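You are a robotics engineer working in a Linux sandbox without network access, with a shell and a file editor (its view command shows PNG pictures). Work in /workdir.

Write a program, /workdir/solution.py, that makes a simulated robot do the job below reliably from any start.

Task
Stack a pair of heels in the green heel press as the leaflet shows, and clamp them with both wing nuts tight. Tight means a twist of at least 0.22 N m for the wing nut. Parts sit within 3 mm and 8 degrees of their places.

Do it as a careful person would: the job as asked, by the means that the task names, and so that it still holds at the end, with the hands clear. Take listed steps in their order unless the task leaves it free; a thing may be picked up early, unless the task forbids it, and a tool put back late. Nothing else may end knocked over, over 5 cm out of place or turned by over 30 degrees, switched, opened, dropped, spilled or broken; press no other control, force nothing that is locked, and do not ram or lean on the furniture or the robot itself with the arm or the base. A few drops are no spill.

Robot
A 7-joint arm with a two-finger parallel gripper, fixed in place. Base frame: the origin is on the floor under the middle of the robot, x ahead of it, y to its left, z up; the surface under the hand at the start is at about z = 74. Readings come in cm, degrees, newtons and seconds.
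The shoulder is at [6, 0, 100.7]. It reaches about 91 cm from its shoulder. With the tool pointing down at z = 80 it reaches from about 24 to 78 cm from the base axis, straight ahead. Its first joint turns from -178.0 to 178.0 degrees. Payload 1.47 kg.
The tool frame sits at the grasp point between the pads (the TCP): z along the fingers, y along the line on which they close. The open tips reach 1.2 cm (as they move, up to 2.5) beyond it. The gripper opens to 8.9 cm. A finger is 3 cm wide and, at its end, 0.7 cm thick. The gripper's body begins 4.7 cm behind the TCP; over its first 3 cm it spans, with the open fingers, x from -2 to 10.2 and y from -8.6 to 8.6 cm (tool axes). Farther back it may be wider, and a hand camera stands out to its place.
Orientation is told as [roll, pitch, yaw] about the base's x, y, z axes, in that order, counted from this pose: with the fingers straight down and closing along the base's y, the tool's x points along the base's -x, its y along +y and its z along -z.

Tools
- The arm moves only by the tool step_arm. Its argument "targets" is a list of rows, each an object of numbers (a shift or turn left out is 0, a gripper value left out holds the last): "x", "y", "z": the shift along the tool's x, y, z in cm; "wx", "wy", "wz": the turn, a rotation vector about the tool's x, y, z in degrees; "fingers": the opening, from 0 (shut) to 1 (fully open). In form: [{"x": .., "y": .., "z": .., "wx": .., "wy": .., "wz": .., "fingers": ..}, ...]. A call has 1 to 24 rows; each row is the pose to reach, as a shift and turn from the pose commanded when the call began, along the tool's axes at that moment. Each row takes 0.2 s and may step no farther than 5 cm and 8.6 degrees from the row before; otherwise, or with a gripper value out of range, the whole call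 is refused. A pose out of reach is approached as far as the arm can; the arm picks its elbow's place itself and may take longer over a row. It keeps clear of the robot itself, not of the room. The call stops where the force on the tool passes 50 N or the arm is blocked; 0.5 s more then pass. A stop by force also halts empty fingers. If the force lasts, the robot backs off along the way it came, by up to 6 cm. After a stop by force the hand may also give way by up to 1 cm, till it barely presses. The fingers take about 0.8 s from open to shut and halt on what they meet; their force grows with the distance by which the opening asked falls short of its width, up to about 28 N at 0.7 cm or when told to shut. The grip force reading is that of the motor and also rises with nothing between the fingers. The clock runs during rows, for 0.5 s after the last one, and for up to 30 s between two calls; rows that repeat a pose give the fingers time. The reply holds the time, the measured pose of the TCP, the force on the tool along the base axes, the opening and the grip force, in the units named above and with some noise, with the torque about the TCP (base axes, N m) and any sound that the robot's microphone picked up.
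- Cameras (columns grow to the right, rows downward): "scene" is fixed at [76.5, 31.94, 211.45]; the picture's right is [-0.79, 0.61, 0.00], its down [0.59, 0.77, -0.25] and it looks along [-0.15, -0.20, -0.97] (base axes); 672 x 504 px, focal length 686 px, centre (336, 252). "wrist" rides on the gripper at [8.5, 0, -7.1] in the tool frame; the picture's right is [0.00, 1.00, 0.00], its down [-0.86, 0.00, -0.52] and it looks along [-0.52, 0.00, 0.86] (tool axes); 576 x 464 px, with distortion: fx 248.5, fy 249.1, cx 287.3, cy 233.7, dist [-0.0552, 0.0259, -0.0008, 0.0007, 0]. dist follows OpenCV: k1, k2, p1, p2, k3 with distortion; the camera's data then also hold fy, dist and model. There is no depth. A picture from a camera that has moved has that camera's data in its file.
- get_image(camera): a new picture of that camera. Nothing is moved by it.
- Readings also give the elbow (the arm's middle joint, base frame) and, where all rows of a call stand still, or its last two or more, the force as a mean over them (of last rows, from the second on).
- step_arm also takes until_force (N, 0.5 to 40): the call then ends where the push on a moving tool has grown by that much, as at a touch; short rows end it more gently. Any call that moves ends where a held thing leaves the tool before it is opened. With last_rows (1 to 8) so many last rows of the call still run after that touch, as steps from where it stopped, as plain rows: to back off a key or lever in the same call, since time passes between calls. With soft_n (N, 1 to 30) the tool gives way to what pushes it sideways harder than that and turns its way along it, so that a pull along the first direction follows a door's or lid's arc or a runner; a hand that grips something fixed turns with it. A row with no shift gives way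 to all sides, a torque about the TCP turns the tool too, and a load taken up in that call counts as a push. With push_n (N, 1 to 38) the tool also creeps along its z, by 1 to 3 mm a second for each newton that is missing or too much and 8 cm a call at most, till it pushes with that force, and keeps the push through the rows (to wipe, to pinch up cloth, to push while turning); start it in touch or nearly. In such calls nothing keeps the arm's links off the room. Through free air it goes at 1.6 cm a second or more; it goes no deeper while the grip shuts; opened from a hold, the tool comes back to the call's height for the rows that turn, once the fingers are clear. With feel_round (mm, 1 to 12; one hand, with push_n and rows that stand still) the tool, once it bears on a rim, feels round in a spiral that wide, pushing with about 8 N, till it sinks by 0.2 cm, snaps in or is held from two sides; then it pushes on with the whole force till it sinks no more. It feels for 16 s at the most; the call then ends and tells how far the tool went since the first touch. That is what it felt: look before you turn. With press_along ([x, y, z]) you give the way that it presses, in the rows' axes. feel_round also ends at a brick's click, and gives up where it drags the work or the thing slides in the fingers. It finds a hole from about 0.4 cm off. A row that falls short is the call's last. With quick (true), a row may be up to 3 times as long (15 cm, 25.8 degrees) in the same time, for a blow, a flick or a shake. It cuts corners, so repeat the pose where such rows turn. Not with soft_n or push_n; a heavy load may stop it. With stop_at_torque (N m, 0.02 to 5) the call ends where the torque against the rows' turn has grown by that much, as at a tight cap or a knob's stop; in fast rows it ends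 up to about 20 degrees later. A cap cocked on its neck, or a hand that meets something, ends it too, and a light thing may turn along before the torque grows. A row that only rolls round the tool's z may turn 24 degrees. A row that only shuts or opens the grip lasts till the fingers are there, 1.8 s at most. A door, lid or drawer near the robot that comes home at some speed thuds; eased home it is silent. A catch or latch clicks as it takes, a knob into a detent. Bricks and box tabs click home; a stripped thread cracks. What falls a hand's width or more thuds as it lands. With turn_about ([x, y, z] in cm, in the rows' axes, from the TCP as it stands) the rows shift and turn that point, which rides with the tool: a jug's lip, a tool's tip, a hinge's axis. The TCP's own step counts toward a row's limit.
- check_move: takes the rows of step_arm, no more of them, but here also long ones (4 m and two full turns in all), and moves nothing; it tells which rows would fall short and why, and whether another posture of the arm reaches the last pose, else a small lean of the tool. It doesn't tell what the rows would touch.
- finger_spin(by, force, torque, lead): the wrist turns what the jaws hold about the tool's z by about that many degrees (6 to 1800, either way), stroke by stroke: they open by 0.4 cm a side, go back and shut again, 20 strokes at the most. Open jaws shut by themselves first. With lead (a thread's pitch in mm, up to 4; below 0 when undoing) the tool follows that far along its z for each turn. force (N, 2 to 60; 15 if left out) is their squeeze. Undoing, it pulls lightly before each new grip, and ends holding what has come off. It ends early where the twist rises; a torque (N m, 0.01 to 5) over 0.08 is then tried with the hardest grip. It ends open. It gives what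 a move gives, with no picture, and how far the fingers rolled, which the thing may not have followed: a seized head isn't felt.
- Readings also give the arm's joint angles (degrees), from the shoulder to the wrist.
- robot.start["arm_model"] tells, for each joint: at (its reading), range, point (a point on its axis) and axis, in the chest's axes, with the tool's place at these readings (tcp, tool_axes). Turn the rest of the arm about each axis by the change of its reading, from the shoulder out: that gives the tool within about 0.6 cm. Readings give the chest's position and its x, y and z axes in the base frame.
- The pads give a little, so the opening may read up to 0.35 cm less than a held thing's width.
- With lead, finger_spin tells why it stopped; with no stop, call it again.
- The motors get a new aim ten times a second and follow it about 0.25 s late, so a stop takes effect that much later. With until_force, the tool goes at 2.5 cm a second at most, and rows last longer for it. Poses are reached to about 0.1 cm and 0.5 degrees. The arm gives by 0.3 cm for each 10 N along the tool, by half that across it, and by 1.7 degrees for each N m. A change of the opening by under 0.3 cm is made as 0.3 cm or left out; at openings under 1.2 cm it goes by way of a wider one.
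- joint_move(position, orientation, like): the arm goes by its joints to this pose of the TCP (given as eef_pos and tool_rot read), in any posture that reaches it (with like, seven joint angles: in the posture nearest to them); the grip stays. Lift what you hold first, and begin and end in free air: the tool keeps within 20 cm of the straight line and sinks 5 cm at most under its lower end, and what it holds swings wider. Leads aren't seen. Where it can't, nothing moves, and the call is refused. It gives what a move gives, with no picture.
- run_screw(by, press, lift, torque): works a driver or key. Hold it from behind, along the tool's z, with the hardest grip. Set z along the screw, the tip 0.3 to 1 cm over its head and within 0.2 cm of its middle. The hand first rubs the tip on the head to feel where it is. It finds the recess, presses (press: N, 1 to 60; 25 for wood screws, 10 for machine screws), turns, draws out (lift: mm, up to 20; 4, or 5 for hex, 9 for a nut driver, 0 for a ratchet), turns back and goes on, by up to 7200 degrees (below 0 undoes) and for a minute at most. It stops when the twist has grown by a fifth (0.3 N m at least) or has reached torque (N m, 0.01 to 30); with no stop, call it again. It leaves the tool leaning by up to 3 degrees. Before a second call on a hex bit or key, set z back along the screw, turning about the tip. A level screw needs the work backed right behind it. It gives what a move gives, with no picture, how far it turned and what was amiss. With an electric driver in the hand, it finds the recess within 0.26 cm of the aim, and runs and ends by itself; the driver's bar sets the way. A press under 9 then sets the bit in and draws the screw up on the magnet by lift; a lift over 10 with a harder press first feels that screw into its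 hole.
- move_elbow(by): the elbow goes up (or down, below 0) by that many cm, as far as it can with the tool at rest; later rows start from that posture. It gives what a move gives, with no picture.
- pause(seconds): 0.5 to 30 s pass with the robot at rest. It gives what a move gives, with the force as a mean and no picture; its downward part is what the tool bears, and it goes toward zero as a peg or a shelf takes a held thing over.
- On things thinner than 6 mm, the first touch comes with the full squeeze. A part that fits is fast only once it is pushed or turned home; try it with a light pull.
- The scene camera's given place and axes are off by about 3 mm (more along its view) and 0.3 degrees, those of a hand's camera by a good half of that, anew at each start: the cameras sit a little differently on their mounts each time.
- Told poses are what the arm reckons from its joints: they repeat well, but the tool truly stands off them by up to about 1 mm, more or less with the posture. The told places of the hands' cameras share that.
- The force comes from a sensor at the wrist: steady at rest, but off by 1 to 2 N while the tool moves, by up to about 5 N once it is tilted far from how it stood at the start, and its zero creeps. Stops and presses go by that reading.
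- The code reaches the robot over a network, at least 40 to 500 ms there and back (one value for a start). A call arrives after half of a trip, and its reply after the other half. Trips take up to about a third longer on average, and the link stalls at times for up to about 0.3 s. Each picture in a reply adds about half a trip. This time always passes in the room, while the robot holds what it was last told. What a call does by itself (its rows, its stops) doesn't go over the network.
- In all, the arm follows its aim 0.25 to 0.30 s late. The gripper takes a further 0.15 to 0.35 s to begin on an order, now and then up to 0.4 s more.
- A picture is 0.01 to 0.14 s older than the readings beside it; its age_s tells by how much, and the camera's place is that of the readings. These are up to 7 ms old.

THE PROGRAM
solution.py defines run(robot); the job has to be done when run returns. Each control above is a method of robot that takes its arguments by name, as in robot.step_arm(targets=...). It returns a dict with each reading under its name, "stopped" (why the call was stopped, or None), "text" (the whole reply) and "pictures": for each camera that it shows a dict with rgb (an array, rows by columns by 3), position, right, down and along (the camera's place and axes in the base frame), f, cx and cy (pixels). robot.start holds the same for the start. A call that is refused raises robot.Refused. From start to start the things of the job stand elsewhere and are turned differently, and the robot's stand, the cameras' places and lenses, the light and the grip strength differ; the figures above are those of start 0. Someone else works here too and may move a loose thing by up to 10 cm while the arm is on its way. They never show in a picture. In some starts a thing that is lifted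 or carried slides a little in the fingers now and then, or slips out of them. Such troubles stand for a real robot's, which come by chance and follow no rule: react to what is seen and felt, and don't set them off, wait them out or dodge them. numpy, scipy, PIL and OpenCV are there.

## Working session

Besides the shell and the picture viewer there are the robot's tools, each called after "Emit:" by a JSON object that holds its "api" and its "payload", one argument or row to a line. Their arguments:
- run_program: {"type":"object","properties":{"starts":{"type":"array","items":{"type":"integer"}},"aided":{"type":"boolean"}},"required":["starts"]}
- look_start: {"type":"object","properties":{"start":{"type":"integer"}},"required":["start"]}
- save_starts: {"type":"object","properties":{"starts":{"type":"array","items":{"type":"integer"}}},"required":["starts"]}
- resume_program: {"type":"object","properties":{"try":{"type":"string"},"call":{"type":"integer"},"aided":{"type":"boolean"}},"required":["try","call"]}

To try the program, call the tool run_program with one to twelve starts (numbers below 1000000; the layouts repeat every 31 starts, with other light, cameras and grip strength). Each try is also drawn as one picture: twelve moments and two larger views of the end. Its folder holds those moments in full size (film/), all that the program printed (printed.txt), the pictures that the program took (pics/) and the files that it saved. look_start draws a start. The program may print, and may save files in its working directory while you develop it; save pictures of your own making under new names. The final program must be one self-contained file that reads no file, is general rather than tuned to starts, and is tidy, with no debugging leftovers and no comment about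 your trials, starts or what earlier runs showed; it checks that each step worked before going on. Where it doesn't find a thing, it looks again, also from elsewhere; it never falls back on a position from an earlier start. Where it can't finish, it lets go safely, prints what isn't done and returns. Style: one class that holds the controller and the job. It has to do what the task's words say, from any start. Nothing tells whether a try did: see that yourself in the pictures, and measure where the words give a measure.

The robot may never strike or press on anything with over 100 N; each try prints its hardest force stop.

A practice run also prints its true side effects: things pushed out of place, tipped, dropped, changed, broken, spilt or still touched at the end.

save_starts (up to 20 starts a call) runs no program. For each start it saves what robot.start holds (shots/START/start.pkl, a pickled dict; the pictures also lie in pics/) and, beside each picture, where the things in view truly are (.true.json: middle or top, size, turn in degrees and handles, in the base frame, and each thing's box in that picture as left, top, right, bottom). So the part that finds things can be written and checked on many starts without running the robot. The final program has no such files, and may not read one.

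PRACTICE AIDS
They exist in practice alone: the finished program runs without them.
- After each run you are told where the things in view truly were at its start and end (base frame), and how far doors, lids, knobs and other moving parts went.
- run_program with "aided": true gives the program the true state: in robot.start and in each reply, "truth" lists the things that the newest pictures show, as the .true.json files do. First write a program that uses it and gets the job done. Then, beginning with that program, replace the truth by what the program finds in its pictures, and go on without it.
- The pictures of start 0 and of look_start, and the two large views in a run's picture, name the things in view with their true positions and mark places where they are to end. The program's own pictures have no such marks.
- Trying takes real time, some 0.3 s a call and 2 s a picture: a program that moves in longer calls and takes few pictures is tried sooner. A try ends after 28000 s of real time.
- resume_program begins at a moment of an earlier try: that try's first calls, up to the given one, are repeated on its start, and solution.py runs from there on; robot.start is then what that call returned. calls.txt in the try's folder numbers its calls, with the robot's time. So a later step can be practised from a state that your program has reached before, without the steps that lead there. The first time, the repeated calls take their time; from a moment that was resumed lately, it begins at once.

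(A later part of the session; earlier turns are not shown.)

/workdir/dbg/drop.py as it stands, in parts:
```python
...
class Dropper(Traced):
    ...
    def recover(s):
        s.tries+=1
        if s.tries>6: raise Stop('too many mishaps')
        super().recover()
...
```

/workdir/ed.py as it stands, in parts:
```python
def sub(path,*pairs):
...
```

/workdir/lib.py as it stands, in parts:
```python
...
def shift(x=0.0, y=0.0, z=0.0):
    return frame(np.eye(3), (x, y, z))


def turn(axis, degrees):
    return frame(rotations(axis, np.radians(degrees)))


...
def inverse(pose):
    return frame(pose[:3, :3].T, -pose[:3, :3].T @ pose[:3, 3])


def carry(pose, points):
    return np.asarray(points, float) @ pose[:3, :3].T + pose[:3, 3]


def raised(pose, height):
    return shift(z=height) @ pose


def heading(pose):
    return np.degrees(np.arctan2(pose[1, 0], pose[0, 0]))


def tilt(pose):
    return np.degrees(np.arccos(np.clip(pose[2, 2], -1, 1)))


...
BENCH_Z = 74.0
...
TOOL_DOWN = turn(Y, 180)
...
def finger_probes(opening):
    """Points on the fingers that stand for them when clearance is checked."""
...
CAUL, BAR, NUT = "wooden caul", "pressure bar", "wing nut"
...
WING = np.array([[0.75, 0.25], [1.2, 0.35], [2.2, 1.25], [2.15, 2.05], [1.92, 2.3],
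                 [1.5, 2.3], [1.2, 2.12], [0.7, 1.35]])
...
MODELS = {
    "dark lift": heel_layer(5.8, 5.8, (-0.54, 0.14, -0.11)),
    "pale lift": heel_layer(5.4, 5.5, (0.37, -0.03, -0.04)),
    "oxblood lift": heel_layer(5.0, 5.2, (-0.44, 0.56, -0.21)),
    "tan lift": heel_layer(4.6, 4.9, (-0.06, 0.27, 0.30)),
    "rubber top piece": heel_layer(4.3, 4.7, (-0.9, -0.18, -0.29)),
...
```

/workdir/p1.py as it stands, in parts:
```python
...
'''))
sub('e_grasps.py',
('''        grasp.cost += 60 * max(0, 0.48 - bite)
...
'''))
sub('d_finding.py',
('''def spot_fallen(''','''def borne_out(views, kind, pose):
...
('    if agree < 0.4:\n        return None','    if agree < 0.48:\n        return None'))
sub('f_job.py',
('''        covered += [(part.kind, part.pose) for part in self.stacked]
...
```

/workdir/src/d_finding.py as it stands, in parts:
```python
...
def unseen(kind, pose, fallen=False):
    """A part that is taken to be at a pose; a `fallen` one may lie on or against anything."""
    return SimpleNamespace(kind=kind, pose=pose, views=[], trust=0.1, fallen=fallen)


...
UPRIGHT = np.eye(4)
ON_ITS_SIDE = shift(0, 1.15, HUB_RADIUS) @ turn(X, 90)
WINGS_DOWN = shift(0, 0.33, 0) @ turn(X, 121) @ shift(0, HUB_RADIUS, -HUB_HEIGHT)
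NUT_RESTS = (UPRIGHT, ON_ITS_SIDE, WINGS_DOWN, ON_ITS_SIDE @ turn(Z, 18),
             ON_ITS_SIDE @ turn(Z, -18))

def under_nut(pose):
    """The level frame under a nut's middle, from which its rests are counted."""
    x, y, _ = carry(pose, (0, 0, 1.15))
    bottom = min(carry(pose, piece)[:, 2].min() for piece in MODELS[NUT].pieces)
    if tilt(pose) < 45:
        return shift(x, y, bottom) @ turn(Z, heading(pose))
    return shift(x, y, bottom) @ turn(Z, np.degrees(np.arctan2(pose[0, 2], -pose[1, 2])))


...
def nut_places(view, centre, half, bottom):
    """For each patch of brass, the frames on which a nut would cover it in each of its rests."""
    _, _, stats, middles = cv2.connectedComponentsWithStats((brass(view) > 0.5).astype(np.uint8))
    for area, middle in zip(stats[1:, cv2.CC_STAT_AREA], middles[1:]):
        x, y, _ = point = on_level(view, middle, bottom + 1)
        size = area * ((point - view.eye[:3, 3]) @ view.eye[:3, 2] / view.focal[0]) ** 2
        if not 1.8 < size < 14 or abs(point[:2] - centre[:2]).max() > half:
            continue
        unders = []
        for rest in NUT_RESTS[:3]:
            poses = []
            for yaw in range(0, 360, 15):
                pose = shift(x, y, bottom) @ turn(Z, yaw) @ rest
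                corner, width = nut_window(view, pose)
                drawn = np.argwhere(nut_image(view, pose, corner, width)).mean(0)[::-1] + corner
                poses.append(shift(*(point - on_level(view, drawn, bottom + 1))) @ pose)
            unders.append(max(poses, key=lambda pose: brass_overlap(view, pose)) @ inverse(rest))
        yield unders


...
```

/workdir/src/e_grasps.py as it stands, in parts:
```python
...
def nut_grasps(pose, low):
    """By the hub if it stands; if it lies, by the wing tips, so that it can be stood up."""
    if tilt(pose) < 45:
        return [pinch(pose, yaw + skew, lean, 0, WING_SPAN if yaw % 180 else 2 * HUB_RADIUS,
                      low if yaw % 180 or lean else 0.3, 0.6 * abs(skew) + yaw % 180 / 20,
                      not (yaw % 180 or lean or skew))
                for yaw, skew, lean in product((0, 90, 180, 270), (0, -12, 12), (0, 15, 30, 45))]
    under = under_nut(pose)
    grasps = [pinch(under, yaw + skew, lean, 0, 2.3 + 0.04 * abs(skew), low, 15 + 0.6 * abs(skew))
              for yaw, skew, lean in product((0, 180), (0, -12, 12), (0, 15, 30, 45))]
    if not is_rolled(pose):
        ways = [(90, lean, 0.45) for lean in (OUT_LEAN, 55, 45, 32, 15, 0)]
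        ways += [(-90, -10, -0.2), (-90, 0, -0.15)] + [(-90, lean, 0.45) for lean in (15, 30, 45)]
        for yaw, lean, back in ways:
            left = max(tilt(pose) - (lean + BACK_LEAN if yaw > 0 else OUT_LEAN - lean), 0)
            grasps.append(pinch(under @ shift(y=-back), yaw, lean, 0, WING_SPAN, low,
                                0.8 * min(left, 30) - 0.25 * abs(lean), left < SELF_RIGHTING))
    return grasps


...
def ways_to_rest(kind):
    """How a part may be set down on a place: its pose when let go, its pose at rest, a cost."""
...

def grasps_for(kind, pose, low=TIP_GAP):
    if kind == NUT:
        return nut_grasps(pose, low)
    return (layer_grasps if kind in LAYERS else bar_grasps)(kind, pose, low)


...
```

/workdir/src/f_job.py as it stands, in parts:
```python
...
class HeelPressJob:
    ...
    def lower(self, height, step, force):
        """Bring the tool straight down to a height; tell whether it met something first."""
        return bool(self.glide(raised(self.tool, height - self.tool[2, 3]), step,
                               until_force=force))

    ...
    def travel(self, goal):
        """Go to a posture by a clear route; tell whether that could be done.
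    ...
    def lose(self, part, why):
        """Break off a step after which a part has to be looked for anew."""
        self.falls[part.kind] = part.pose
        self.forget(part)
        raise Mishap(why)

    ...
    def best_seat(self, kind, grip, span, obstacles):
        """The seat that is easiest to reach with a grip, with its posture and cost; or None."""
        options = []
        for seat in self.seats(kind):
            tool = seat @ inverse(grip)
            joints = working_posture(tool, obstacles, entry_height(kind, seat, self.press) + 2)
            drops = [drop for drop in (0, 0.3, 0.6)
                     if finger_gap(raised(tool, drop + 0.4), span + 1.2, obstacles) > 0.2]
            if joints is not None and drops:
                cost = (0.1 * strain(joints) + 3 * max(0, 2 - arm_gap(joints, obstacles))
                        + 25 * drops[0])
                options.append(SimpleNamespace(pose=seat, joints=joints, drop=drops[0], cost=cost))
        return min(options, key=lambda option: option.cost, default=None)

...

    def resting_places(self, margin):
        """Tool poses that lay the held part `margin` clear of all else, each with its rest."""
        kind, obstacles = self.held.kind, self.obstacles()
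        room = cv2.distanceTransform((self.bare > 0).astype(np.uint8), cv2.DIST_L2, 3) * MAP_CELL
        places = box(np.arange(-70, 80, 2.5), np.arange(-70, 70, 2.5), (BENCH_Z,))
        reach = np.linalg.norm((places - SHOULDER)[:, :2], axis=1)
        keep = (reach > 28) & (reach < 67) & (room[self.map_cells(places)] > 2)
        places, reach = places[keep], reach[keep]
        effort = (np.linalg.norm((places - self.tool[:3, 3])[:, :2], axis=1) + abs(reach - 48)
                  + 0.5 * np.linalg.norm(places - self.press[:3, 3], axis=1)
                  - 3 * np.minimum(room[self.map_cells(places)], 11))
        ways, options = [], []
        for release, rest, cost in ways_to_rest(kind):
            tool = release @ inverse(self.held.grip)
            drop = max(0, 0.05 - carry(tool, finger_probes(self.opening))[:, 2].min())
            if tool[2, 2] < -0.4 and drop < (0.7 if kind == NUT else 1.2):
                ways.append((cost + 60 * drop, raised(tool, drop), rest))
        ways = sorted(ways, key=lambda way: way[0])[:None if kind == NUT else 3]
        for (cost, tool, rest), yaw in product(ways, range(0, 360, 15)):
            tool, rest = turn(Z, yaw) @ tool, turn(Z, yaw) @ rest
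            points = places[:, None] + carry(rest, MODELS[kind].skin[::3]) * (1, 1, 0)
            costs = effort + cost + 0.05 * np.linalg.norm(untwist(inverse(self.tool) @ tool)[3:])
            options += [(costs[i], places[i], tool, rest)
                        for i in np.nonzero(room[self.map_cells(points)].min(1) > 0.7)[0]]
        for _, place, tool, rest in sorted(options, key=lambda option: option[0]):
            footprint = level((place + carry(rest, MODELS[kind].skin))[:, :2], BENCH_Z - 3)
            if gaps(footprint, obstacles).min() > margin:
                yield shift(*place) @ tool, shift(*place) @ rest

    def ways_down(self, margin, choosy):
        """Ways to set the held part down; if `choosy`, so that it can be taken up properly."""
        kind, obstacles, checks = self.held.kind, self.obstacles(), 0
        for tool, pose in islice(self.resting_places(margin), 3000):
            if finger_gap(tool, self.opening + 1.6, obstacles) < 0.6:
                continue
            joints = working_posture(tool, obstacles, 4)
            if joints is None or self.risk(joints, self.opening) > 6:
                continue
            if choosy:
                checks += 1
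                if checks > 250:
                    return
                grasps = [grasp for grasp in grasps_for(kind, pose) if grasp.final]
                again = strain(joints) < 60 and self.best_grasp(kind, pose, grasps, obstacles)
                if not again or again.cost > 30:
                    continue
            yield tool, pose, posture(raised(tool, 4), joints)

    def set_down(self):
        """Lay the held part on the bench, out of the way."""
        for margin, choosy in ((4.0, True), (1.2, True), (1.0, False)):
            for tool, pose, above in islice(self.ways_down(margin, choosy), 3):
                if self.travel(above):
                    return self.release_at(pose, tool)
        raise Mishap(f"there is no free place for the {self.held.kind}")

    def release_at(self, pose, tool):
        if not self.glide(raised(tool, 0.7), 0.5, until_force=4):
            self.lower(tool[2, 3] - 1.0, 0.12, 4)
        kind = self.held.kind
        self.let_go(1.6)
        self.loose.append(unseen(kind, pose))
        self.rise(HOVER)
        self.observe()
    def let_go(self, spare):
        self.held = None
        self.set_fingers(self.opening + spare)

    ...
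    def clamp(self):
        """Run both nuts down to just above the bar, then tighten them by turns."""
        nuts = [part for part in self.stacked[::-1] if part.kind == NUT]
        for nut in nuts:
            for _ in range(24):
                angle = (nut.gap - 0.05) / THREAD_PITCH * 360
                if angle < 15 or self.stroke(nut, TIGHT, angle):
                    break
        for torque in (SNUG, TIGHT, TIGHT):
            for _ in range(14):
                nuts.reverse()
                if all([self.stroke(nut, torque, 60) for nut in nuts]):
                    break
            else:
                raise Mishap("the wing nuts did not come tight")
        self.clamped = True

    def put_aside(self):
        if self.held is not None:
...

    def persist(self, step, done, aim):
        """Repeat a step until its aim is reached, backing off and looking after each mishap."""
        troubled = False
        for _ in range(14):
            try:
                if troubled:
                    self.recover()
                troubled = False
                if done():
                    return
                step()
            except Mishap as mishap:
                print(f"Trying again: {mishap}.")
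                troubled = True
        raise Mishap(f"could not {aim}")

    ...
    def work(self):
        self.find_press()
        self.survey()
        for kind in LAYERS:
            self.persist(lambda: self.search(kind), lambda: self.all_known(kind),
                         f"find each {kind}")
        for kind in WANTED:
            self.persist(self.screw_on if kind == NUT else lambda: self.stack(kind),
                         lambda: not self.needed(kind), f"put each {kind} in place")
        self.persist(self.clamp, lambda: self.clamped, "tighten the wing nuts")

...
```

```bash
cd /workdir && cat dbg/trace.py dbg/drop.py mk.sh cont.sh lg.sh nl.sh ed.py dv.py t17.py t18.py t19.py t20.py t9.py; ls runs | tail -40
```

```text
# ======================= debugging wrapper (not part of the final program)
import pickle, traceback, time as _time
np.set_printoptions(suppress=True,precision=2,linewidth=200)
LOG=open('log.txt','w')
def L(*a): print(*a,file=LOG,flush=True)
def PS(p): return '(%.2f %.2f %.2f y%.1f t%.1f)'%(*p[:3,3],heading(p),tilt(p))
class Rec:
    def __init__(s,robot): s._r=robot; s.start=robot.start; s.Refused=robot.Refused; s.n=0; s.truth={}; s.pics=0; s.last=robot.start; s.q=robot.start.get('joint angles')
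    def __getattr__(s,name):
        f=getattr(s._r,name)
        def call(**kw):
            s.n+=1
            try: d=f(**kw)
            except Exception as e: L('   #%d %s REFUSED %s'%(s.n,name,e),s.q,np.array(kw.get('like',0)),np.array(kw.get('position',0))); raise
            s.last=d; s.q=d.get('joint angles',s.q)
            for ln in d['text'].split('\n'):
                if 'sound' in ln or 'heard' in ln: L('SOUND',s.n,ln)
            if name!='get_image':
                o={k:v for k,v in kw.items() if k not in('targets','position','orientation','like')}
                t=kw.get('targets'); 
                L('      #%d %s %s %s t%.0f %s %s F%s T%s w%.2f %s'%(s.n,name[:4],(len(t),{k:round(v,2) for k,v in t[-1].items() if abs(v)>.02 or k=='fingers'}) if t else '',o or '',d['time'],d['eef_pos'],d['tool_rot'],d['wrist_force'],d['wrist_torque'],d['grip_width'],(d['stopped'] or '')[:70]),*(('q',np.round(d['joint angles']).astype(int),'dq %.0f'%abs(np.array(d['joint angles'])-kw['like']).max()) if 'like' in kw else ()))
            return d
        return call
class Traced(HeelPressJob):
    def __init__(s,r): super().__init__(r); JOB[0]=s
    def picture(s):
        v=super().picture(); d=s.robot.last; P=dict(d['pictures']['wrist']); P['rgb']=cv2.imencode('.png',P['rgb'])[1]
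        P.update(tp=s.tool[:3,3],tR=s.tool[:3,:3],grip=s.opening,truth=d.get('truth'),mount=s.mount,press=s.press,held=s.held and (s.held.kind,s.held.grip),
                 loose=[(p.kind,p.pose) for p in s.loose],stacked=[(p.kind,p.pose) for p in s.stacked],leaflets=s.leaflets,rack=s.rack)
        pickle.dump(P,open('c%04d.pkl'%s.robot.n,'wb')); L('      #%d picture'%s.robot.n); s.truth=d.get('truth') or []
        return v
    def err(s,kind,pose):
        m=MODELS[kind]; c=carry(pose,(0,0,1.15) if kind==NUT else (0,BREAST_Y+m.length/2 if kind in LAYERS else 0,m.thickness/2))
        T=[t for t in getattr(s,'truth',[]) if t['name']==kind]
        if not T: return ''
        t=min(T,key=lambda t:np.linalg.norm(c-t['centre'])); return 'err %s yaw %.0f/%s tilt %.0f/%s'%(c-t['centre'],heading(pose),t['yaw'],tilt(pose),t['tilt'])
    def check_grip(s):
        r=super().check_grip(); h=s.held; v=untwist(h.grip@(turn(X,180) if h.kind!=NUT else np.eye(4)))
        L('    grip',h.kind,h.grip[:3,3],'up',h.grip[:3,2],'x',h.grip[:3,0],'shift %.2f'%r,'final',h.final,'agree %.2f'%AG[0],s.err(h.kind,s.tool@h.grip)); return r
    def close_on(s,part,g):
        L('  grasp',part.kind,PS(part.pose),'tool y%.0f lean %.0f'%(heading(g.tool),180-tilt(g.tool)),'span %.1f open %.1f cost %.0f final %s'%(g.span,g.opening,g.cost,g.final),s.err(part.kind,part.pose)); return super().close_on(part,g)
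    def stroke(s,nut,t,a):
        g=nut.gap; r=super().stroke(nut,t,a); L('  stroke x%.0f T%.2f gap %.3f->%.3f'%(nut.stud[0,3],t,g,nut.gap),r); return r
    def feel_for_hole(s):
        z=s.tool[2,3]; super().feel_for_hole(); L('  feel',s.robot.last.get('the tool went since the first touch'),'dz %.2f'%(s.tool[2,3]-z),(s.robot.last['stopped'] or '')[:60])
    def release_at(s,pose,*a):
        L('  set down',PS(pose)); return super().release_at(pose,*a)
    def survey(s):
        L('press',PS(s.press),'mount',untwist(s.mount),'leaflets',[PS(l) for l in s.leaflets]); super().survey()
        L('known',[p.kind[:4] for p in s.loose],'rack',s.rack is not None and PS(s.rack)); cv2.imwrite('bare.png',((s.bare[::-1]+1)*127).astype(np.uint8))
    def save(s):
        st={k:v for k,v in vars(s).items() if k not in('robot','truth')}
        st['loose']=[SimpleNamespace(**{**vars(p),'views':[]}) for p in s.loose]
        pickle.dump(st,open('state%04d.pkl'%s.robot.n,'wb'))
    def fetch(s,kind):
        L('FETCH',kind,'at call',s.robot.n,'cpu %.0f'%_time.process_time()); s.save(); return super().fetch(kind)
AG=[0]; _fih=fit_in_hand
def fit_in_hand(*a):
    r=_fih(*a); AG[0]=r[1]; return r
class Mishap(Exception):
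    def __init__(s,m): L('MISHAP',m); super().__init__(m)
_sf=spot_fallen
def spot_fallen(views,kind,centre,obstacles):
    t=_time.process_time(); r=_sf(views,kind,centre,obstacles); L('HUNT',kind,'views',len(views),r is not None and PS(r),"%.2f"%DEBUG[-1][0][0] if DEBUG[-1] else 0,'cpu %.0f'%(_time.process_time()-t),r is not None and JOB[0].err(kind,r),'call',JOB[0].robot.n); return r
JOB=[None]
def run(robot):
    job=Traced(Rec(robot))
    try: job.run()
    except Exception: L(traceback.format_exc()); print(traceback.format_exc()[-200:])
    L('END cpu %.0f'%_time.process_time())
def resumed(robot,path):
    job=Traced(Rec(robot)); st=pickle.load(open(path,'rb'))
    for k in('tool','joints','opening','force','torque'): st.pop(k,None)
    vars(job).update(st); [setattr(p,'fallen',getattr(p,'fallen',False)) for p in job.loose]; [setattr(p,'snags',0) for p in job.stacked]; job.trail=[]; job.clutter=st.get('clutter',job.bare<-1); job.robot.n=int(path[-8:-4]); return job
def guarded(f):
    try: f()
    except Exception: L(traceback.format_exc()[-900:]); print(traceback.format_exc()[-150:])

class Stop(Exception): pass
class Dropper(Traced):
    chance_of_drop=.4; kinds=list(WANTED); do_clamp=True
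    def maybe_drop(s,seat,entry):
        key=(s.held.kind,s.needed(s.held.kind))
        if key in s.dropped or key[0] not in s.kinds: return
        s.dropped.add(key); r=s.rng
        if r.random()>(s.chance_of_drop if key[0] in LAYERS else .9): return
        if r.random()<.5: off=np.r_[r.normal(0,.35,2),r.uniform(.6,2)]; rot=r.normal(0,4,3)
        else: off=np.r_[r.uniform(-5,5,2),r.uniform(3.5,6)]; rot=np.r_[r.normal(0,7,2),r.uniform(-35,35)]
        if key[0] in LAYERS and abs(off[:2]).max()>1.5: off[2]+=2
        pose=shift(*off)@raised(seat,entry)@twist(np.r_[0,0,0,rot])
        s.glide(raised(s.tool,max(off[2]-1.5,0.1))); s.glide(pose@inverse(s.held.grip))
        lost=s.held; L('DROP',lost.kind,off,rot); s.let_go(2.5); s.falls[lost.kind]=s.tool@lost.grip; raise Mishap('dropped on purpose')
    def line_up(s,seat,height):
        s.maybe_drop(seat,height-.8); return super().line_up(seat,height)
    def hunt(s,kind,place):
        s.save(); L('hunt starts',kind,s.robot.n); super().hunt(kind,place)
        if not s.all_known(kind): L("HUNT FAILED",s.robot.n)
    def persist(s,step,done,aim):
        s.tries=0; return super().persist(step,done,aim)
    def recover(s):
        s.tries+=1
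        if s.tries>6: raise Stop('too many mishaps')
        super().recover()
    def clamp(s):
        if s.do_clamp: return super().clamp()
        s.clamped=True
def run(robot):
    job=Dropper(Rec(robot)); job.dropped=set(); job.rng=np.random.default_rng(int(robot.start['pictures']['scene']['rgb'].sum()))
    guarded(job.run); L('END cpu %.0f'%_time.process_time())
#!/bin/bash
# usage: mk.sh [extra files]  -> solution.py
cd /workdir; cat src/[a-z]_*.py "$@" > solution.py; cat src/[a-z]_*.py > lib.py
#!/bin/bash
# usage: cont.sh RUN STATE KINDPREFIX [hunt]  -> solution.py that goes on with that kind from a saved state
cat > dbg/cont.py <<EOT

def run(robot):
    job=resumed(robot,'/workdir/runs/$1/state%04d.pkl'%$2); kind=[k for k in WANTED if k.startswith('$3')][0]
    job.falls={}; job.clamped=False; n=job.needed(kind)
    def go():
        if '$4'=='hunt': job.hunt(kind,min(job.parts(kind),key=lambda p:apart(p.pose,job.press)).pose if len(job.parts(kind))==n else job.tool)
        job.persist(job.screw_on if kind==NUT else lambda: job.stack(kind),lambda: not job.needed(kind),'go')
        if '$4'=='clamp': job.clamp(); job.rise(10)
    guarded(go); L('END')
EOT
./mk.sh dbg/trace.py dbg/cont.py
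#!/bin/bash
# usage: lg.sh RUNPREFIX [pattern]
for d in runs/$1*; do echo "== $d"; grep -E "${2:-DROP|HUNT|MISHAP|Error|Stop|END}" $d/log.txt | grep -v "on purpose" | cut -c1-${W:-190} | head -${N:-30}; done
#!/bin/bash
# usage: nl.sh RUN FROMPATTERN  : the story of a run from the first match on
grep -vE "#[0-9]+ (join|pict|step)" runs/$1/log.txt | sed -n "/$2/,\$p" | grep -vE "hunt starts|on purpose|stroke" | sed 's/wing nut/nut/g; s/ cpu [0-9]*//; s/  */ /g; s/final //' | cut -c1-${W:-175} | head -${N:-70}
def sub(path,*pairs):
    path='/workdir/src/'+path if '/' not in path else path
    s=open(path).read()
    for a,b in pairs:
        if isinstance(a,tuple):
            i=s.index(a[0]); j=s.index(a[1],i) if a[1] else len(s); s=s[:i]+b+s[j:]
        else:
            assert s.count(a)==1,(path,a,s.count(a)); s=s.replace(a,b)
    open(path,'w').write(s)
import pickle,cv2,numpy as np,json,glob,time
from mont import mont
import lib
from lib import *
np.set_printoptions(suppress=True,precision=2,linewidth=200)
def load(f): return pickle.load(open(f,'rb'))
def oldview(f):
    P=load(f); return make_view(P,None,frame(P['tR'],P['tp']),P['grip'])
def draw(view,items,scale=1.5,crop=None,mask=True):
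    im=np.clip(255*(view.rgb/255)**.75,0,255).astype(np.uint8)[:,:,::-1].copy()
    if mask:
        e=cv2.morphologyEx(view.usable,cv2.MORPH_GRADIENT,np.ones((2,2))); im[e>0]=(255,0,255)
    x0=y0=0
    if crop is not None:
        c=project(view,np.array(crop[0],float)); r=crop[1]; x0,y0=int(c[0]-r),int(c[1]-r)
        im=cv2.warpAffine(im,np.float32([[1,0,-x0],[0,1,-y0]]),(2*r,2*r))
    im=cv2.resize(im,None,fx=scale,fy=scale,interpolation=cv2.INTER_CUBIC)
    for it in items:
        kind,pose=it[:2]
        e=visible_edges(view,kind,pose); px=(project(view,carry(pose,e[:,:3]))-(x0,y0)+.5)*scale-.5
        for p in px: cv2.circle(im,tuple(np.round(p*16).astype(int).tolist()),10,(0,255,0),-1,cv2.LINE_AA,4)
        if len(it)>2: cv2.putText(im,it[2],tuple(px.mean(0).astype(int).tolist()),0,.45,(0,255,255),1)
    return im
def start_views(n):
    d=load(f'shots/{n}/start.pkl'); tool=frame(Rotation.from_euler('xyz',d['tool_rot'],degrees=True).as_matrix(),d['eef_pos'])@TOOL_DOWN
    return make_view(d['pictures']['scene']),make_view(d['pictures']['wrist'],None,tool,d['grip_width'])
def truth(n):
    out={}
    for c in('wrist','scene'):
        j=json.load(open(f'shots/{n}/pics/000_{c}.true.json'))
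        for t in [v for v in j.values() if isinstance(v,list)][0]: out[(t['name'],tuple(t['centre']))]=t
    return list(out.values())
def views(n,run=9):
    return {t:oldview(f'runs/{run:03d}_start{n}/{t}.pkl') for t in 'p0 p1 p2 p3 p4 s0 s1 s2 s3'.split()}
def calib(n,V):
    P=load(f'runs/009_start{n}/P.pkl')
    sc=[]
    for Q in(P,P@turn(Z,180)):
        Q=fit([V['p0']],PRESS,Q,(1,1,.1,0,0,3),reaches=(9,7,5,3.5,2.5,2)); sc.append((support(V['p0'],PRESS,Q)[0],Q))
    Q=max(sc,key=lambda a:a[0])[1]
    vs=[V[f'p{i}'] for i in range(5)]
    Q=fit(vs,PRESS,Q,(.5,.5,.3,0,0,1),reaches=(6,4,3,2.5,2,2),mount_spread=(.2,.2,.3,.25,.25,.25))
    m=inverse(vs[0].told)@vs[0].eye
    for v in V.values(): v.eye=v.told@m
    return Q,m,[s for s,_ in sc]
def truth_run(n,run=9):
    out={}
    for f in sorted(glob.glob(f'runs/{run:03d}_start{n}/*.pkl')):
        P=load(f)
        if isinstance(P,dict):
            for t in P.get('truth') or []: out[(t['name'],tuple(t['centre']))]=t
    return list(out.values())
import os
def cached(n):
    f=f'v/cal{n}.pkl'; V=views(n)
    if not os.path.exists(f):
        Q,m,_=calib(n,V); pickle.dump((Q,m,spot_leaflets([start_views(n)[0],V['p0'],V['s0'],V['s3']],Q)),open(f,'wb'))
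    Q,m,Ls=load(f)
    for v in V.values():
        v.eye=v.told@m
        for L in Ls: hide(v,carry(L,MODELS[LEAFLET].pieces[0]))
        for p in MODELS[PRESS].pieces[:3]: hide(v,carry(Q,p))
    return V,Q,Ls,truth_run(n)
def centre_of(k,p):
    if k==NUT: return carry(p,(0,0,1.15))
    m=MODELS[k]; return carry(p,(0,BREAST_Y+m.length/2 if k in LAYERS else 0,m.thickness/2))
def cview(f):
    P=load(f); P['rgb']=cv2.imdecode(P['rgb'],1); return make_view(P,P['mount'],frame(P['tR'],P['tp']),P['grip']),P
def job_from(f):
    j=HeelPressJob.__new__(HeelPressJob); j.chance=np.random.default_rng(0); vars(j).update(load(f)); j.clutter=getattr(j,'clutter',j.bare<-1); [setattr(p,'fallen',getattr(p,'fallen',False)) for p in j.loose]; return j
def PS(p): return '(%.2f %.2f %.2f y%.1f t%.1f)'%(*p[:3,3],heading(p),tilt(p))
import sys
from dv import *
run,state,kind=sys.argv[1:4]; kind=[k for k in WANTED if k.startswith(kind)][0]
j=job_from(f'runs/{run}/state{int(state):04d}.pkl')
V=[cview(f'runs/{run}/c{int(n):04d}.pkl') for n in sys.argv[4:]]
j.loose=[unseen(k,p) for k,p in V[-1][1]['loose']]; j.stacked=[unseen(k,p) for k,p in V[-1][1]['stacked']]
views=[v for v,_ in V]; c=np.r_[on_level(views[-1],views[-1].centre,77)] if 'C' in os.environ else np.r_[j.press[:2,3],77]
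t=time.time(); p=spot_fallen(views,kind,c,j.obstacles()); print('t %.1f'%(time.time()-t),p is not None and PS(p),[(round(a,2),PS(q)) for a,q in lib.DEBUG[-1][:5]],len(lib.DEBUG[-1]))
if p is not None: print(centre_of(kind,p))
print([(t['centre'],t['yaw'],t['tilt']) for t in V[-1][1]['truth'] or [] if t['name']==kind])
ims=[draw(v,[(kind,p)] if p is not None else [],2,(c if p is None else p[:3,3],95),False) for v in views]
cv2.imwrite('v/a.png',np.hstack(ims))
import sys
from dv import *
run,state,kind=sys.argv[1:4]; kind=[k for k in WANTED if k.startswith(kind)][0]
j=job_from(f'runs/{run}/state{int(state):04d}.pkl'); ims=[]
for n in sys.argv[4:]:
    v,P=cview(f'runs/{run}/c{int(n):04d}.pkl'); c=np.r_[j.press[:2,3],77]
    T=min([t for t in P['truth'] if t['name']==kind],key=lambda t:np.linalg.norm(np.array(t['centre'])-c))
    ps=list(leaning_places(v,kind,c,14)); print(n,len(ps),T['centre'],T['yaw'],T['tilt'])
    near=[]
    for i,p in enumerate(ps):
        d=np.linalg.norm(project(v,centre_of(kind,p))-project(v,np.array(T['centre'])))
        if d<14: near.append(p); print('  ',i,'%.0f'%d,PS(p),face_tones(v,kind,p),has_its_colour(v,kind,p)) if len(near)<7 else 0
    ims.append(draw(v,[(kind,p) for p in near[:1]],2,(T['centre'],95),False))
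cv2.imwrite('v/a.png',np.hstack(ims))
import sys
from dv import *
for run,kind in [a.split(':') for a in sys.argv[1:]]:
    f=sorted(glob.glob(f'runs/{run}/state*.pkl'))[-1] if '@' not in run else 'runs/%s/state%04d.pkl'%(run.split('@')[0],int(run.split('@')[1]))
    j=job_from(f); kind=[k for k in WANTED if k.startswith(kind)][0]
    for p in j.parts(kind):
        ob=j.obstacles((p,)); t=time.time(); print(run,kind,PS(p.pose),'fallen',p.fallen,'in press',PS(inverse(j.press)@p.pose),'sunk %.2f'%gaps(carry(p.pose,MODELS[kind].skin)+(0,0,.5),ob).min(),'near',[(o.kind[:4],PS(o.pose)) for o in j.loose if o is not p and apart(o.pose,p.pose)<8])
        for fl in(False,True):
            p.fallen=fl; g=j.plan_for(p); print('    ',g and 'cost %.0f final %s span %.1f open %.1f yaw %.0f lean %.0f tips %.2f bite %.2f'%(g.cost,g.final,g.span,g.opening,heading(g.tool),180-tilt(g.tool),tip_height(g.tool,g.span),getattr(g,'bite',0)),'t %.1f'%(time.time()-t))
import sys
from dv import *
last={}
for f in sorted(glob.glob(f'runs/{sys.argv[1]}/c0*.pkl')):
    for t in load(f)['truth'] or []:
        if any(t['name'].startswith(a) for a in sys.argv[2:]):
            k=(tuple(t['centre']),t['yaw'])
            if k not in last: last[k]=1; print(f[-8:-4],t['name'],k)
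import sys
from dv import *
run=sys.argv[1]; ims=[]
for n in sys.argv[2:]:
    v,P=cview(f'runs/{run}/c{int(n):04d}.pkl'); tool=frame(P['tR'],P['tp'])
    items=list(P['loose'])+list(P['stacked'])
    if P['held']: items.append((P['held'][0],tool@P['held'][1])); c=(tool@P['held'][1])[:3,3]
    else:
        near=sorted(P['loose']+P['stacked'][-1:],key=lambda it:np.linalg.norm(it[1][:3,3]-carry(tool,(0,0,6))))
        c=near[0][1][:3,3]
    ims.append(draw(v,items,2.2,(c,90),False)); cv2.putText(ims[-1],n,(5,20),0,.6,(0,255,255),2)
while len(ims)%3: ims.append(ims[0]*0)
cv2.imwrite('v/a.png',np.vstack([np.hstack(ims[i:i+3]) for i in range(0,len(ims),3)]))
017_start9
018_start9
019_start9
020_start9
021_start9
022_start9
023_start9
024_start9
025_start9
026_start31
026_start34
026_start36
026_start48
027_start64
027_start65
027_start66
027_start67
027_start78
027_start79
027_start84
027_start87
027_start88
027_start92
028_start65
029_start84
030_start65
031_start88
032_start100
032_start101
032_start102
032_start103
032_start104
032_start105
033_start103
034_start106
034_start107
034_start108
034_start111
034_start112
034_start113
```

```bash
cd /workdir && grep -vE "#[0-9]+ (join|pict|step)" runs/034_start111/log.txt | tail -32 | cut -c1-200; echo; grep -vE "#[0-9]+ (join|pict|step)" runs/034_start106/log.txt | sed -n '/FETCH wing/,$p' | grep -v "hunt starts" | sed 's/wing nut/nut/g' | cut -c1-170 | head -60
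```

```text
HUNT wing nut views 4 (67.60 11.54 74.80 y-60.3 t56.3) 0.63 cpu 12 err [-0.18 -0.09  0.04] yaw -60/120.0 tilt 56/55 call 636
FETCH wing nut at call 636 cpu 271
  grasp wing nut (56.48 -28.30 75.45 y69.5 t121.0) tool y70 lean 0 span 2.3 open 3.8 cost 75 final False err [-0.2  -0.05  0.16] yaw 70/-110.0 tilt 121/122
    grip wing nut [ 0.55 -0.85  0.75] up [0.13 0.86 0.49] x [ 0.96  0.   -0.27] shift 1.40 final False agree 0.53 err [0.06 0.79 0.8 ] yaw 69/-107.0 tilt 120/137
MISHAP there is no free place for the wing nut
MISHAP there is no free place for the wing nut
MISHAP there is no free place for the wing nut
MISHAP there is no free place for the wing nut

  File "solution.py", line 2206, in guarded
    try: f()
         ~^^
  File "solution.py", line 2116, in run
    self.work()
    ~~~~~~~~~^^
  File "solution.py", line 2110, in work
    self.persist(self.screw_on if kind == NUT else lambda: self.stack(kind),
    ~~~~~~~~~~~~^^^^^^^^^^^^^^^^^^^^^^^^^^^^^^^^^^^^^^^^^^^^^^^^^^^^^^^^^^^^
                 lambda: not self.needed(kind), f"put each {kind} in place")
                 ^^^^^^^^^^^^^^^^^^^^^^^^^^^^^^^^^^^^^^^^^^^^^^^^^^^^^^^^^^^
  File "solution.py", line 2229, in persist
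    s.tries=0; return super().persist(step,done,aim)
                      ~~~~~~~~~~~~~~~^^^^^^^^^^^^^^^
  File "solution.py", line 2085, in persist
    self.recover()
    ~~~~~~~~~~~~^^
  File "solution.py", line 2232, in recover
    if s.tries>6: raise Stop('too many mishaps')
                  ^^^^^^^^^^^^^^^^^^^^^^^^^^^^^^
<run_path>.Stop: too many mishaps

END cpu 305

FETCH nut at call 544 cpu 565
  grasp nut (50.21 0.71 74.91 y-96.8 t90.0) tool y-7 lean 45 span 4.4 open 5.9 cost 3 final True err [-0.13  0.05  0.11] yaw -97/-97.0 tilt 90/90
    grip nut [0.16 0.04 3.08] up [-0.73 -0.   -0.69] x [-0.  1. -0.] shift 0.11 final True agree 0.86 err [-0.15 -0.01 -0.04] yaw -97/-97.0 tilt 91/90
  set down (45.00 12.50 74.00 y-60.0 t0.0)
FETCH nut at call 565 cpu 572
  grasp nut (44.93 12.66 74.00 y120.5 t0.0) tool y-60 lean 0 span 1.6 open 3.1 cost -4 final True err [-0.17 -0.04 -0.05] yaw 120/-59.0 tilt 0/0
    grip nut [-0.01  0.08  2.82] up [-0.02  0.03 -1.  ] x [-1.    0.01  0.02] shift 0.16 final True agree 0.79 err [-0.16  0.04 -0.09] yaw 120/-59.0 tilt 2/0
DROP nut [-2.66  3.51  5.49] [ -0.81 -10.88  17.51]
SOUND 581 heard: thud
MISHAP dropped on purpose
FETCH nut at call 595 cpu 584
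  grasp nut (63.79 18.76 75.33 y26.4 t121.0) tool y90 lean 0 span 4.1 open 5.6 cost 70 final False err [-0.18  0.08 -0.06] yaw 26/27.0 tilt 121/120
    grip nut [ 0.43 -0.38  0.97] up [-0.59  0.37  0.71] x [ 0.41  0.9  -0.13] shift 0.61 final False agree 0.55 err [-0.2   0.03 -0.07] yaw 25/92.0 tilt 135/120
  set down (47.24 20.96 75.33 y15.0 t121.0)
FETCH nut at call 611 cpu 591
  grasp nut (46.07 19.87 75.32 y77.7 t121.0) tool y-12 lean 0 span 4.4 open 5.9 cost 54 final False err [-0.27  0.06 -0.07] yaw 78/78.0 tilt 121/120
    grip nut [-0.89  0.01  1.09] up [0.87 0.03 0.49] x [ 0.04 -1.    0.  ] shift 0.17 final False agree 0.85 err [-0.18  0.01 -0.05] yaw 75/77.0 tilt 120/118
  set down (47.24 20.96 75.33 y15.0 t121.0)
FETCH nut at call 633 cpu 595
  grasp nut (47.10 20.70 75.32 y17.3 t121.0) tool y107 lean 63 span 4.4 open 5.9 cost 35 final True err [-0.2   0.06 -0.07] yaw 17/17.0 tilt 121/120
    grip nut [ 0.24 -0.01  3.16] up [-0.83 -0.02 -0.56] x [-0.02  1.   -0.01] shift 0.12 final True agree 0.82 err [-0.11  0.08  0.01] yaw 17/16.0 tilt 119/120
  set down (47.50 22.50 74.00 y15.0 t0.0)
FETCH nut at call 653 cpu 600
  grasp nut (47.47 22.78 73.99 y16.7 t0.0) tool y17 lean 0 span 1.6 open 3.1 cost -10 final True err [-0.13 -0.02 -0.06] yaw 17/17.0 tilt 0/0
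    grip nut [-0.03 -0.04  2.79] up [-0.01  0.02 -1.  ] x [ 1.    0.   -0.01] shift 0.12 final True agree 0.79 err [-0.21 -0.05 -0.07] yaw 16/17.0 tilt 2/0
    grip nut [ 0.19 -0.02  2.75] up [-0.01  0.02 -1.  ] x [ 1.    0.01 -0.01] shift 0.23 final True agree 0.84 err [-0.08  0.05 -0.01] yaw 167/168.0 tilt 0/2
    grip nut [ 0.2  -0.    2.67] up [-0.01  0.02 -1.  ] x [ 1.    0.01 -0.01] shift 0.09 final True agree 0.85 err [-0.2   0.07  0.05] yaw 168/168.0 tilt 0/2
  feel [0.0, -0.02, -0.06] dz -0.06 stopped in row 3: it sank and bears again, or is held from t
FETCH nut at call 678 cpu 604
  grasp nut (53.22 -1.86 74.95 y109.1 t90.0) tool y-165 lean 0 span 4.4 open 5.9 cost 71 final False err [-0.2   0.02  0.15] yaw 109/108.0 tilt 90/90
    grip nut [ 0.24 -0.09  1.5 ] up [-1.    0.06 -0.01] x [0.06 1.   0.02] shift 0.33 final False agree 0.68 err [-0.35 -0.03  0.27] yaw 108/109.0 tilt 90/90
  set down (46.39 -15.30 74.80 y105.0 t90.0)
FETCH nut at call 696 cpu 610
  grasp nut (46.79 -15.13 75.32 y105.9 t121.0) tool y16 lean 0 span 4.4 open 5.9 cost 54 final False err [-0.16  0.04 -0.07] yaw 106/106.0 tilt 121/120
    grip nut [-0.8  -0.02  1.05] up [ 0.86 -0.    0.51] x [-0. -1. -0.] shift 0.14 final False agree 0.82 err [-0.23  0.01 -0.01] yaw 106/106.0 tilt 121/120
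  set down (47.24 -18.46 75.33 y165.0 t121.0)
FETCH nut at call 718 cpu 612
  grasp nut (47.21 -18.35 75.31 y165.6 t121.0) tool y-104 lean 63 span 4.4 open 5.9 cost 42 final True err [-0.15  0.01 -0.09] yaw 166/165.0 tilt 121/120
MISHAP the nut slipped out of the fingers
FETCH nut at call 745 cpu 619
  grasp nut (47.22 -18.09 75.33 y164.9 t121.0) tool y75 lean 0 span 4.4 open 5.9 cost 55 final False err [-0.12  0.06 -0.06] yaw 165/165.0 tilt 121/120
    grip nut [-0.8  -0.01  1.07] up [ 0.87 -0.03  0.5 ] x [-0.03 -1.   -0.01] shift 0.19 final False agree 0.85 err [-0.12  0.05  0.07] yaw 167/166.0 tilt 119/119
  set down (47.99 -18.36 75.33 y-150.0 t121.0)
FETCH nut at call 767 cpu 622
  grasp nut (47.99 -18.34 75.32 y-150.8 t121.0) tool y-61 lean 63 span 4.4 open 5.9 cost 17 final True err [-0.09  0.02 -0.07] yaw -151/-151.0 tilt 121/120
    grip nut [0.18 0.06 3.2 ] up [-0.83  0.   -0.56] x [ 0.01  1.   -0.  ] shift 0.11 final True agree 0.78 err [-0.08 -0.05 -0.11] yaw -151/-151.0 tilt 119/119
  set down (47.50 -15.00 74.00 y-150.0 t0.0)
FETCH nut at call 793 cpu 626
  grasp nut (47.42 -14.89 73.99 y29.6 t0.0) tool y-150 lean 0 span 1.6 open 3.1 cost -9 final True err [-0.18  0.11 -0.06] yaw 30/-150.0 tilt 0/0
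    grip nut [0.01 0.07 2.77] up [-0.01  0.   -1.  ] x [-1.   -0.    0.01] shift 0.15 final True agree 0.88 err [-0.16  0.04  0.07] yaw 30/-150.0 tilt 1/0
DROP nut [-0.05 -0.04  1.79] [ 2.26 -2.73  0.19]
MISHAP dropped on purpose
FETCH nut at call 823 cpu 633
  grasp nut (61.81 -16.84 75.33 y15.5 t121.0) tool y-74 lean 0 span 4.4 open 5.9 cost 54 final False err [-0.12  0.11 -0.06] yaw 16/16.0 tilt 121/120
    grip nut [-0.88  0.08  1.04] up [0.87 0.01 0.5 ] x [ 0.01 -1.    0.  ] shift 0.19 final False agree 0.79 err [-0.11  0.04  0.03] yaw 15/15.0 tilt 120/119
  set down (50.96 -17.24 75.33 y-75.0 t121.0)
FETCH nut at call 845 cpu 637
  grasp nut (50.85 -17.35 75.34 y-74.2 t121.0) tool y16 lean 63 span 4.4 open 5.9 cost 26 final True err [-0.1   0.08 -0.05] yaw -74/-74.0 tilt 121/120
    grip nut [-0.17  0.    3.6 ] up [-0.8  -0.01 -0.6 ] x [-0.  1. -0.] shift 0.62 final True agree 0.82 err [ 0.09  0.04 -0.56] yaw -75/-75.0 tilt 115/119
  set down (47.50 -17.50 74.00 y-75.0 t0.0)
```

```bash
cd /workdir && cat > /tmp/e1.py <<'EOF'
import sys; sys.path.insert(0,'/workdir')
from ed import sub
sub('d_finding.py',
('''NUT_RESTS = (UPRIGHT, ON_ITS_SIDE, WINGS_DOWN, ON_ITS_SIDE @ turn(Z, 18),
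             ON_ITS_SIDE @ turn(Z, -18))''',
'''ON_ITS_HEAD = shift(z=WING[:, 1].max()) @ turn(X, 180)
NUT_RESTS = (UPRIGHT, ON_ITS_SIDE, WINGS_DOWN, ON_ITS_HEAD, ON_ITS_SIDE @ turn(Z, 18),
             ON_ITS_SIDE @ turn(Z, -18))'''),
('''    if tilt(pose) < 45:
        return shift(x, y, bottom) @ turn(Z, heading(pose))''',
'''    if not 45 < tilt(pose) < 160:
        return shift(x, y, bottom) @ turn(Z, heading(pose))'''),
('for rest in NUT_RESTS[:3]:','for rest in NUT_RESTS[:4]:'),
)
sub('e_grasps.py',
('''def grasps_for(kind''','''def releases(kind, grip, opening):
    """Ways to lay a gripped part down properly: a cost, the tool's pose and the part's rest."""
    ways = []
    for release, rest, cost in ways_to_rest(kind):
        tool = release @ inverse(grip)
        drop = max(0, 0.05 - carry(tool, finger_probes(opening))[:, 2].min())
        if tool[2, 2] < -0.4 and drop < (0.7 if kind == NUT else 1.2):
            ways.append((cost + 60 * drop, raised(tool, drop), rest))
    return sorted(ways, key=lambda way: way[0])[:None if kind == NUT else 3]


def release_as_held(kind, grip, opening):
    """The way to put a part down with the hand upright, however it sits in the fingers."""
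    points = np.r_[finger_probes(opening), carry(grip, MODELS[kind].skin)]
    tool = shift(*-(TOOL_DOWN @ grip)[:2, 3], points[:, 2].max()) @ TOOL_DOWN
    return 0, tool, tool @ grip


def grasps_for(kind'''))
sub('f_job.py',
('''    def resting_places(self, margin):''','''    def resting_places(self, ways, margin):'''),
(('        ways, options = [], []\n        for release, rest, cost in ways_to_rest','        for (cost, tool, rest), yaw in product(ways'),'        options = []\n'),
('''    def ways_down(self, margin, choosy):''','''    def ways_down(self, ways, margin, choosy):'''),
('islice(self.resting_places(margin), 3000)','islice(self.resting_places(ways, margin), 3000)'),
(('    def set_down(self):','    def release_at('),'''    def set_down(self):
        """Lay the held part on a free place of the bench, or else on whatever is under it."""
        held = self.held.kind, self.held.grip, self.opening
        proper, anyhow = releases(*held), [release_as_held(*held)]
        for wishes in ((proper, 4.0, True), (proper, 1.2, True), (proper, 1.0, False),
                       (anyhow, 1.0, False)):
            for tool, pose, above in islice(self.ways_down(*wishes), 3):
                if self.travel(above):
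                    return self.release_at(pose, tool)
        self.lower(BENCH_Z, 0.4, 4)
        part = unseen(self.held.kind, self.tool @ self.held.grip)
        self.let_go(1.6)
        self.lose(part, f"there was no free place for the {part.kind}")

'''),
('''        for _ in range(14):
            try:
                if troubled:
                    self.recover()
                troubled = False
                if done():
                    return
                step()
''','''        for goes_left in range(goes, -1, -1):
            try:
                if troubled:
                    self.recover()
                troubled = False
                if done():
                    return
                if goes_left:
                    step()
'''),
('def persist(self, step, done, aim):','def persist(self, step, done, aim, goes=36):'),
('''f"find each {kind}")''','''f"find each {kind}", 3)'''),
)
EOF
python /tmp/e1.py && sed -i 's/def persist(s,step,done,aim):/def persist(s,*a):/; s/super().persist(step,done,aim)/super().persist(*a)/' dbg/drop.py && ./mk.sh dbg/trace.py && python -c "import lib" && grep -n "ON_ITS_HEAD\|tilt(pose)" src/*.py; grep -n "HUNT wing\|grasp wing" runs/034_start113/log.txt | cut -c1-200 | tail -12
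```

```text
src/a_geometry.py:72:def tilt(pose):
src/d_finding.py:203:ON_ITS_HEAD = shift(z=WING[:, 1].max()) @ turn(X, 180)
src/d_finding.py:204:NUT_RESTS = (UPRIGHT, ON_ITS_SIDE, WINGS_DOWN, ON_ITS_HEAD, ON_ITS_SIDE @ turn(Z, 18),
src/d_finding.py:212:    if not 45 < tilt(pose) < 160:
src/d_finding.py:298:    return heights(kind, pose).min() < BENCH_Z + 0.3 and (kind == NUT or tilt(pose) < 2.5)
src/e_grasps.py:86:    if tilt(pose) < 45:
src/e_grasps.py:98:            left = max(tilt(pose) - (lean + BACK_LEAN if yaw > 0 else OUT_LEAN - lean), 0)
526:HUNT wing nut views 4 False 0.48 cpu 9 False call 430
531:  grasp wing nut (24.92 -11.54 74.96 y-65.3 t90.0) tool y-155 lean 0 span 4.4 open 5.9 cost 27 final True err [ 0.17 -0.02  0.16] yaw -65/-65.0 tilt 90/90
554:  grasp wing nut (52.48 9.88 74.08 y135.1 t0.0) tool y135 lean 0 span 1.6 open 3.1 cost -10 final True err [ 0.08 -0.12  0.03] yaw 135/-45.0 tilt 0/0
589:  grasp wing nut (68.95 0.65 74.00 y-118.2 t0.0) tool y62 lean 0 span 1.6 open 3.1 cost 20 final True err [-0.05  0.25 -0.05] yaw -118/-135.0 tilt 0/180
615:  grasp wing nut (55.24 9.54 74.00 y43.3 t0.0) tool y43 lean 0 span 1.6 open 3.1 cost -20 final True err [ 0.34 -0.36 -0.05] yaw 43/-139.0 tilt 0/180
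638:  grasp wing nut (56.03 8.72 75.33 y-138.5 t121.0) tool y-48 lean 63 span 4.4 open 5.9 cost 21 final True err [ 0.38 -0.54 -0.46] yaw -138/-138.0 tilt 121/180
662:  grasp wing nut (52.54 9.94 75.43 y-117.8 t121.0) tool y-28 lean 63 span 4.4 open 5.9 cost 16 final True err [ 0.17 -0.1   0.03] yaw -118/-119.0 tilt 121/120
688:  grasp wing nut (50.14 19.83 74.09 y60.1 t0.0) tool y60 lean 0 span 1.6 open 3.1 cost -10 final True err [ 0.14 -0.07  0.04] yaw 60/-120.0 tilt 0/0
735:  grasp wing nut (42.59 -19.70 75.38 y-41.1 t121.0) tool y0 lean 60 span 2.0 open 3.5 cost 71 final False err [ 0.15 -0.14 -0.01] yaw -41/139.0 tilt 121/120
770:  grasp wing nut (50.78 8.65 75.33 y7.5 t121.0) tool y-83 lean 0 span 4.4 open 5.9 cost 54 final False err [ 0.11 -0.03 -0.07] yaw 7/-173.0 tilt 121/120
793:  grasp wing nut (51.73 10.45 75.32 y59.8 t121.0) tool y150 lean 63 span 4.4 open 5.9 cost 12 final True err [ 0.09 -0.05 -0.07] yaw 60/-121.0 tilt 121/120
816:  grasp wing nut (52.56 9.95 74.09 y45.8 t0.0) tool y-134 lean 0 span 1.6 open 3.1 cost -10 final True err [ 0.16 -0.05  0.04] yaw 46/-134.0 tilt 0/0
```

```bash
cd /workdir && cat > /tmp/e2.py <<'EOF'
import sys; sys.path.insert(0,'/workdir')
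from ed import sub
sub('e_grasps.py',
('''              for yaw, skew, lean in product((0, 180), (0, -12, 12), (0, 15, 30, 45))]
    if not is_rolled''','''              for yaw, skew, lean in product((0, 180), (0, -12, 12), (0, 15, 30, 45))
              if tilt(pose) < 160]
    if not is_rolled'''))
EOF
python /tmp/e2.py && ./mk.sh dbg/trace.py && python -c "import lib"
```

```text
(no output)
```

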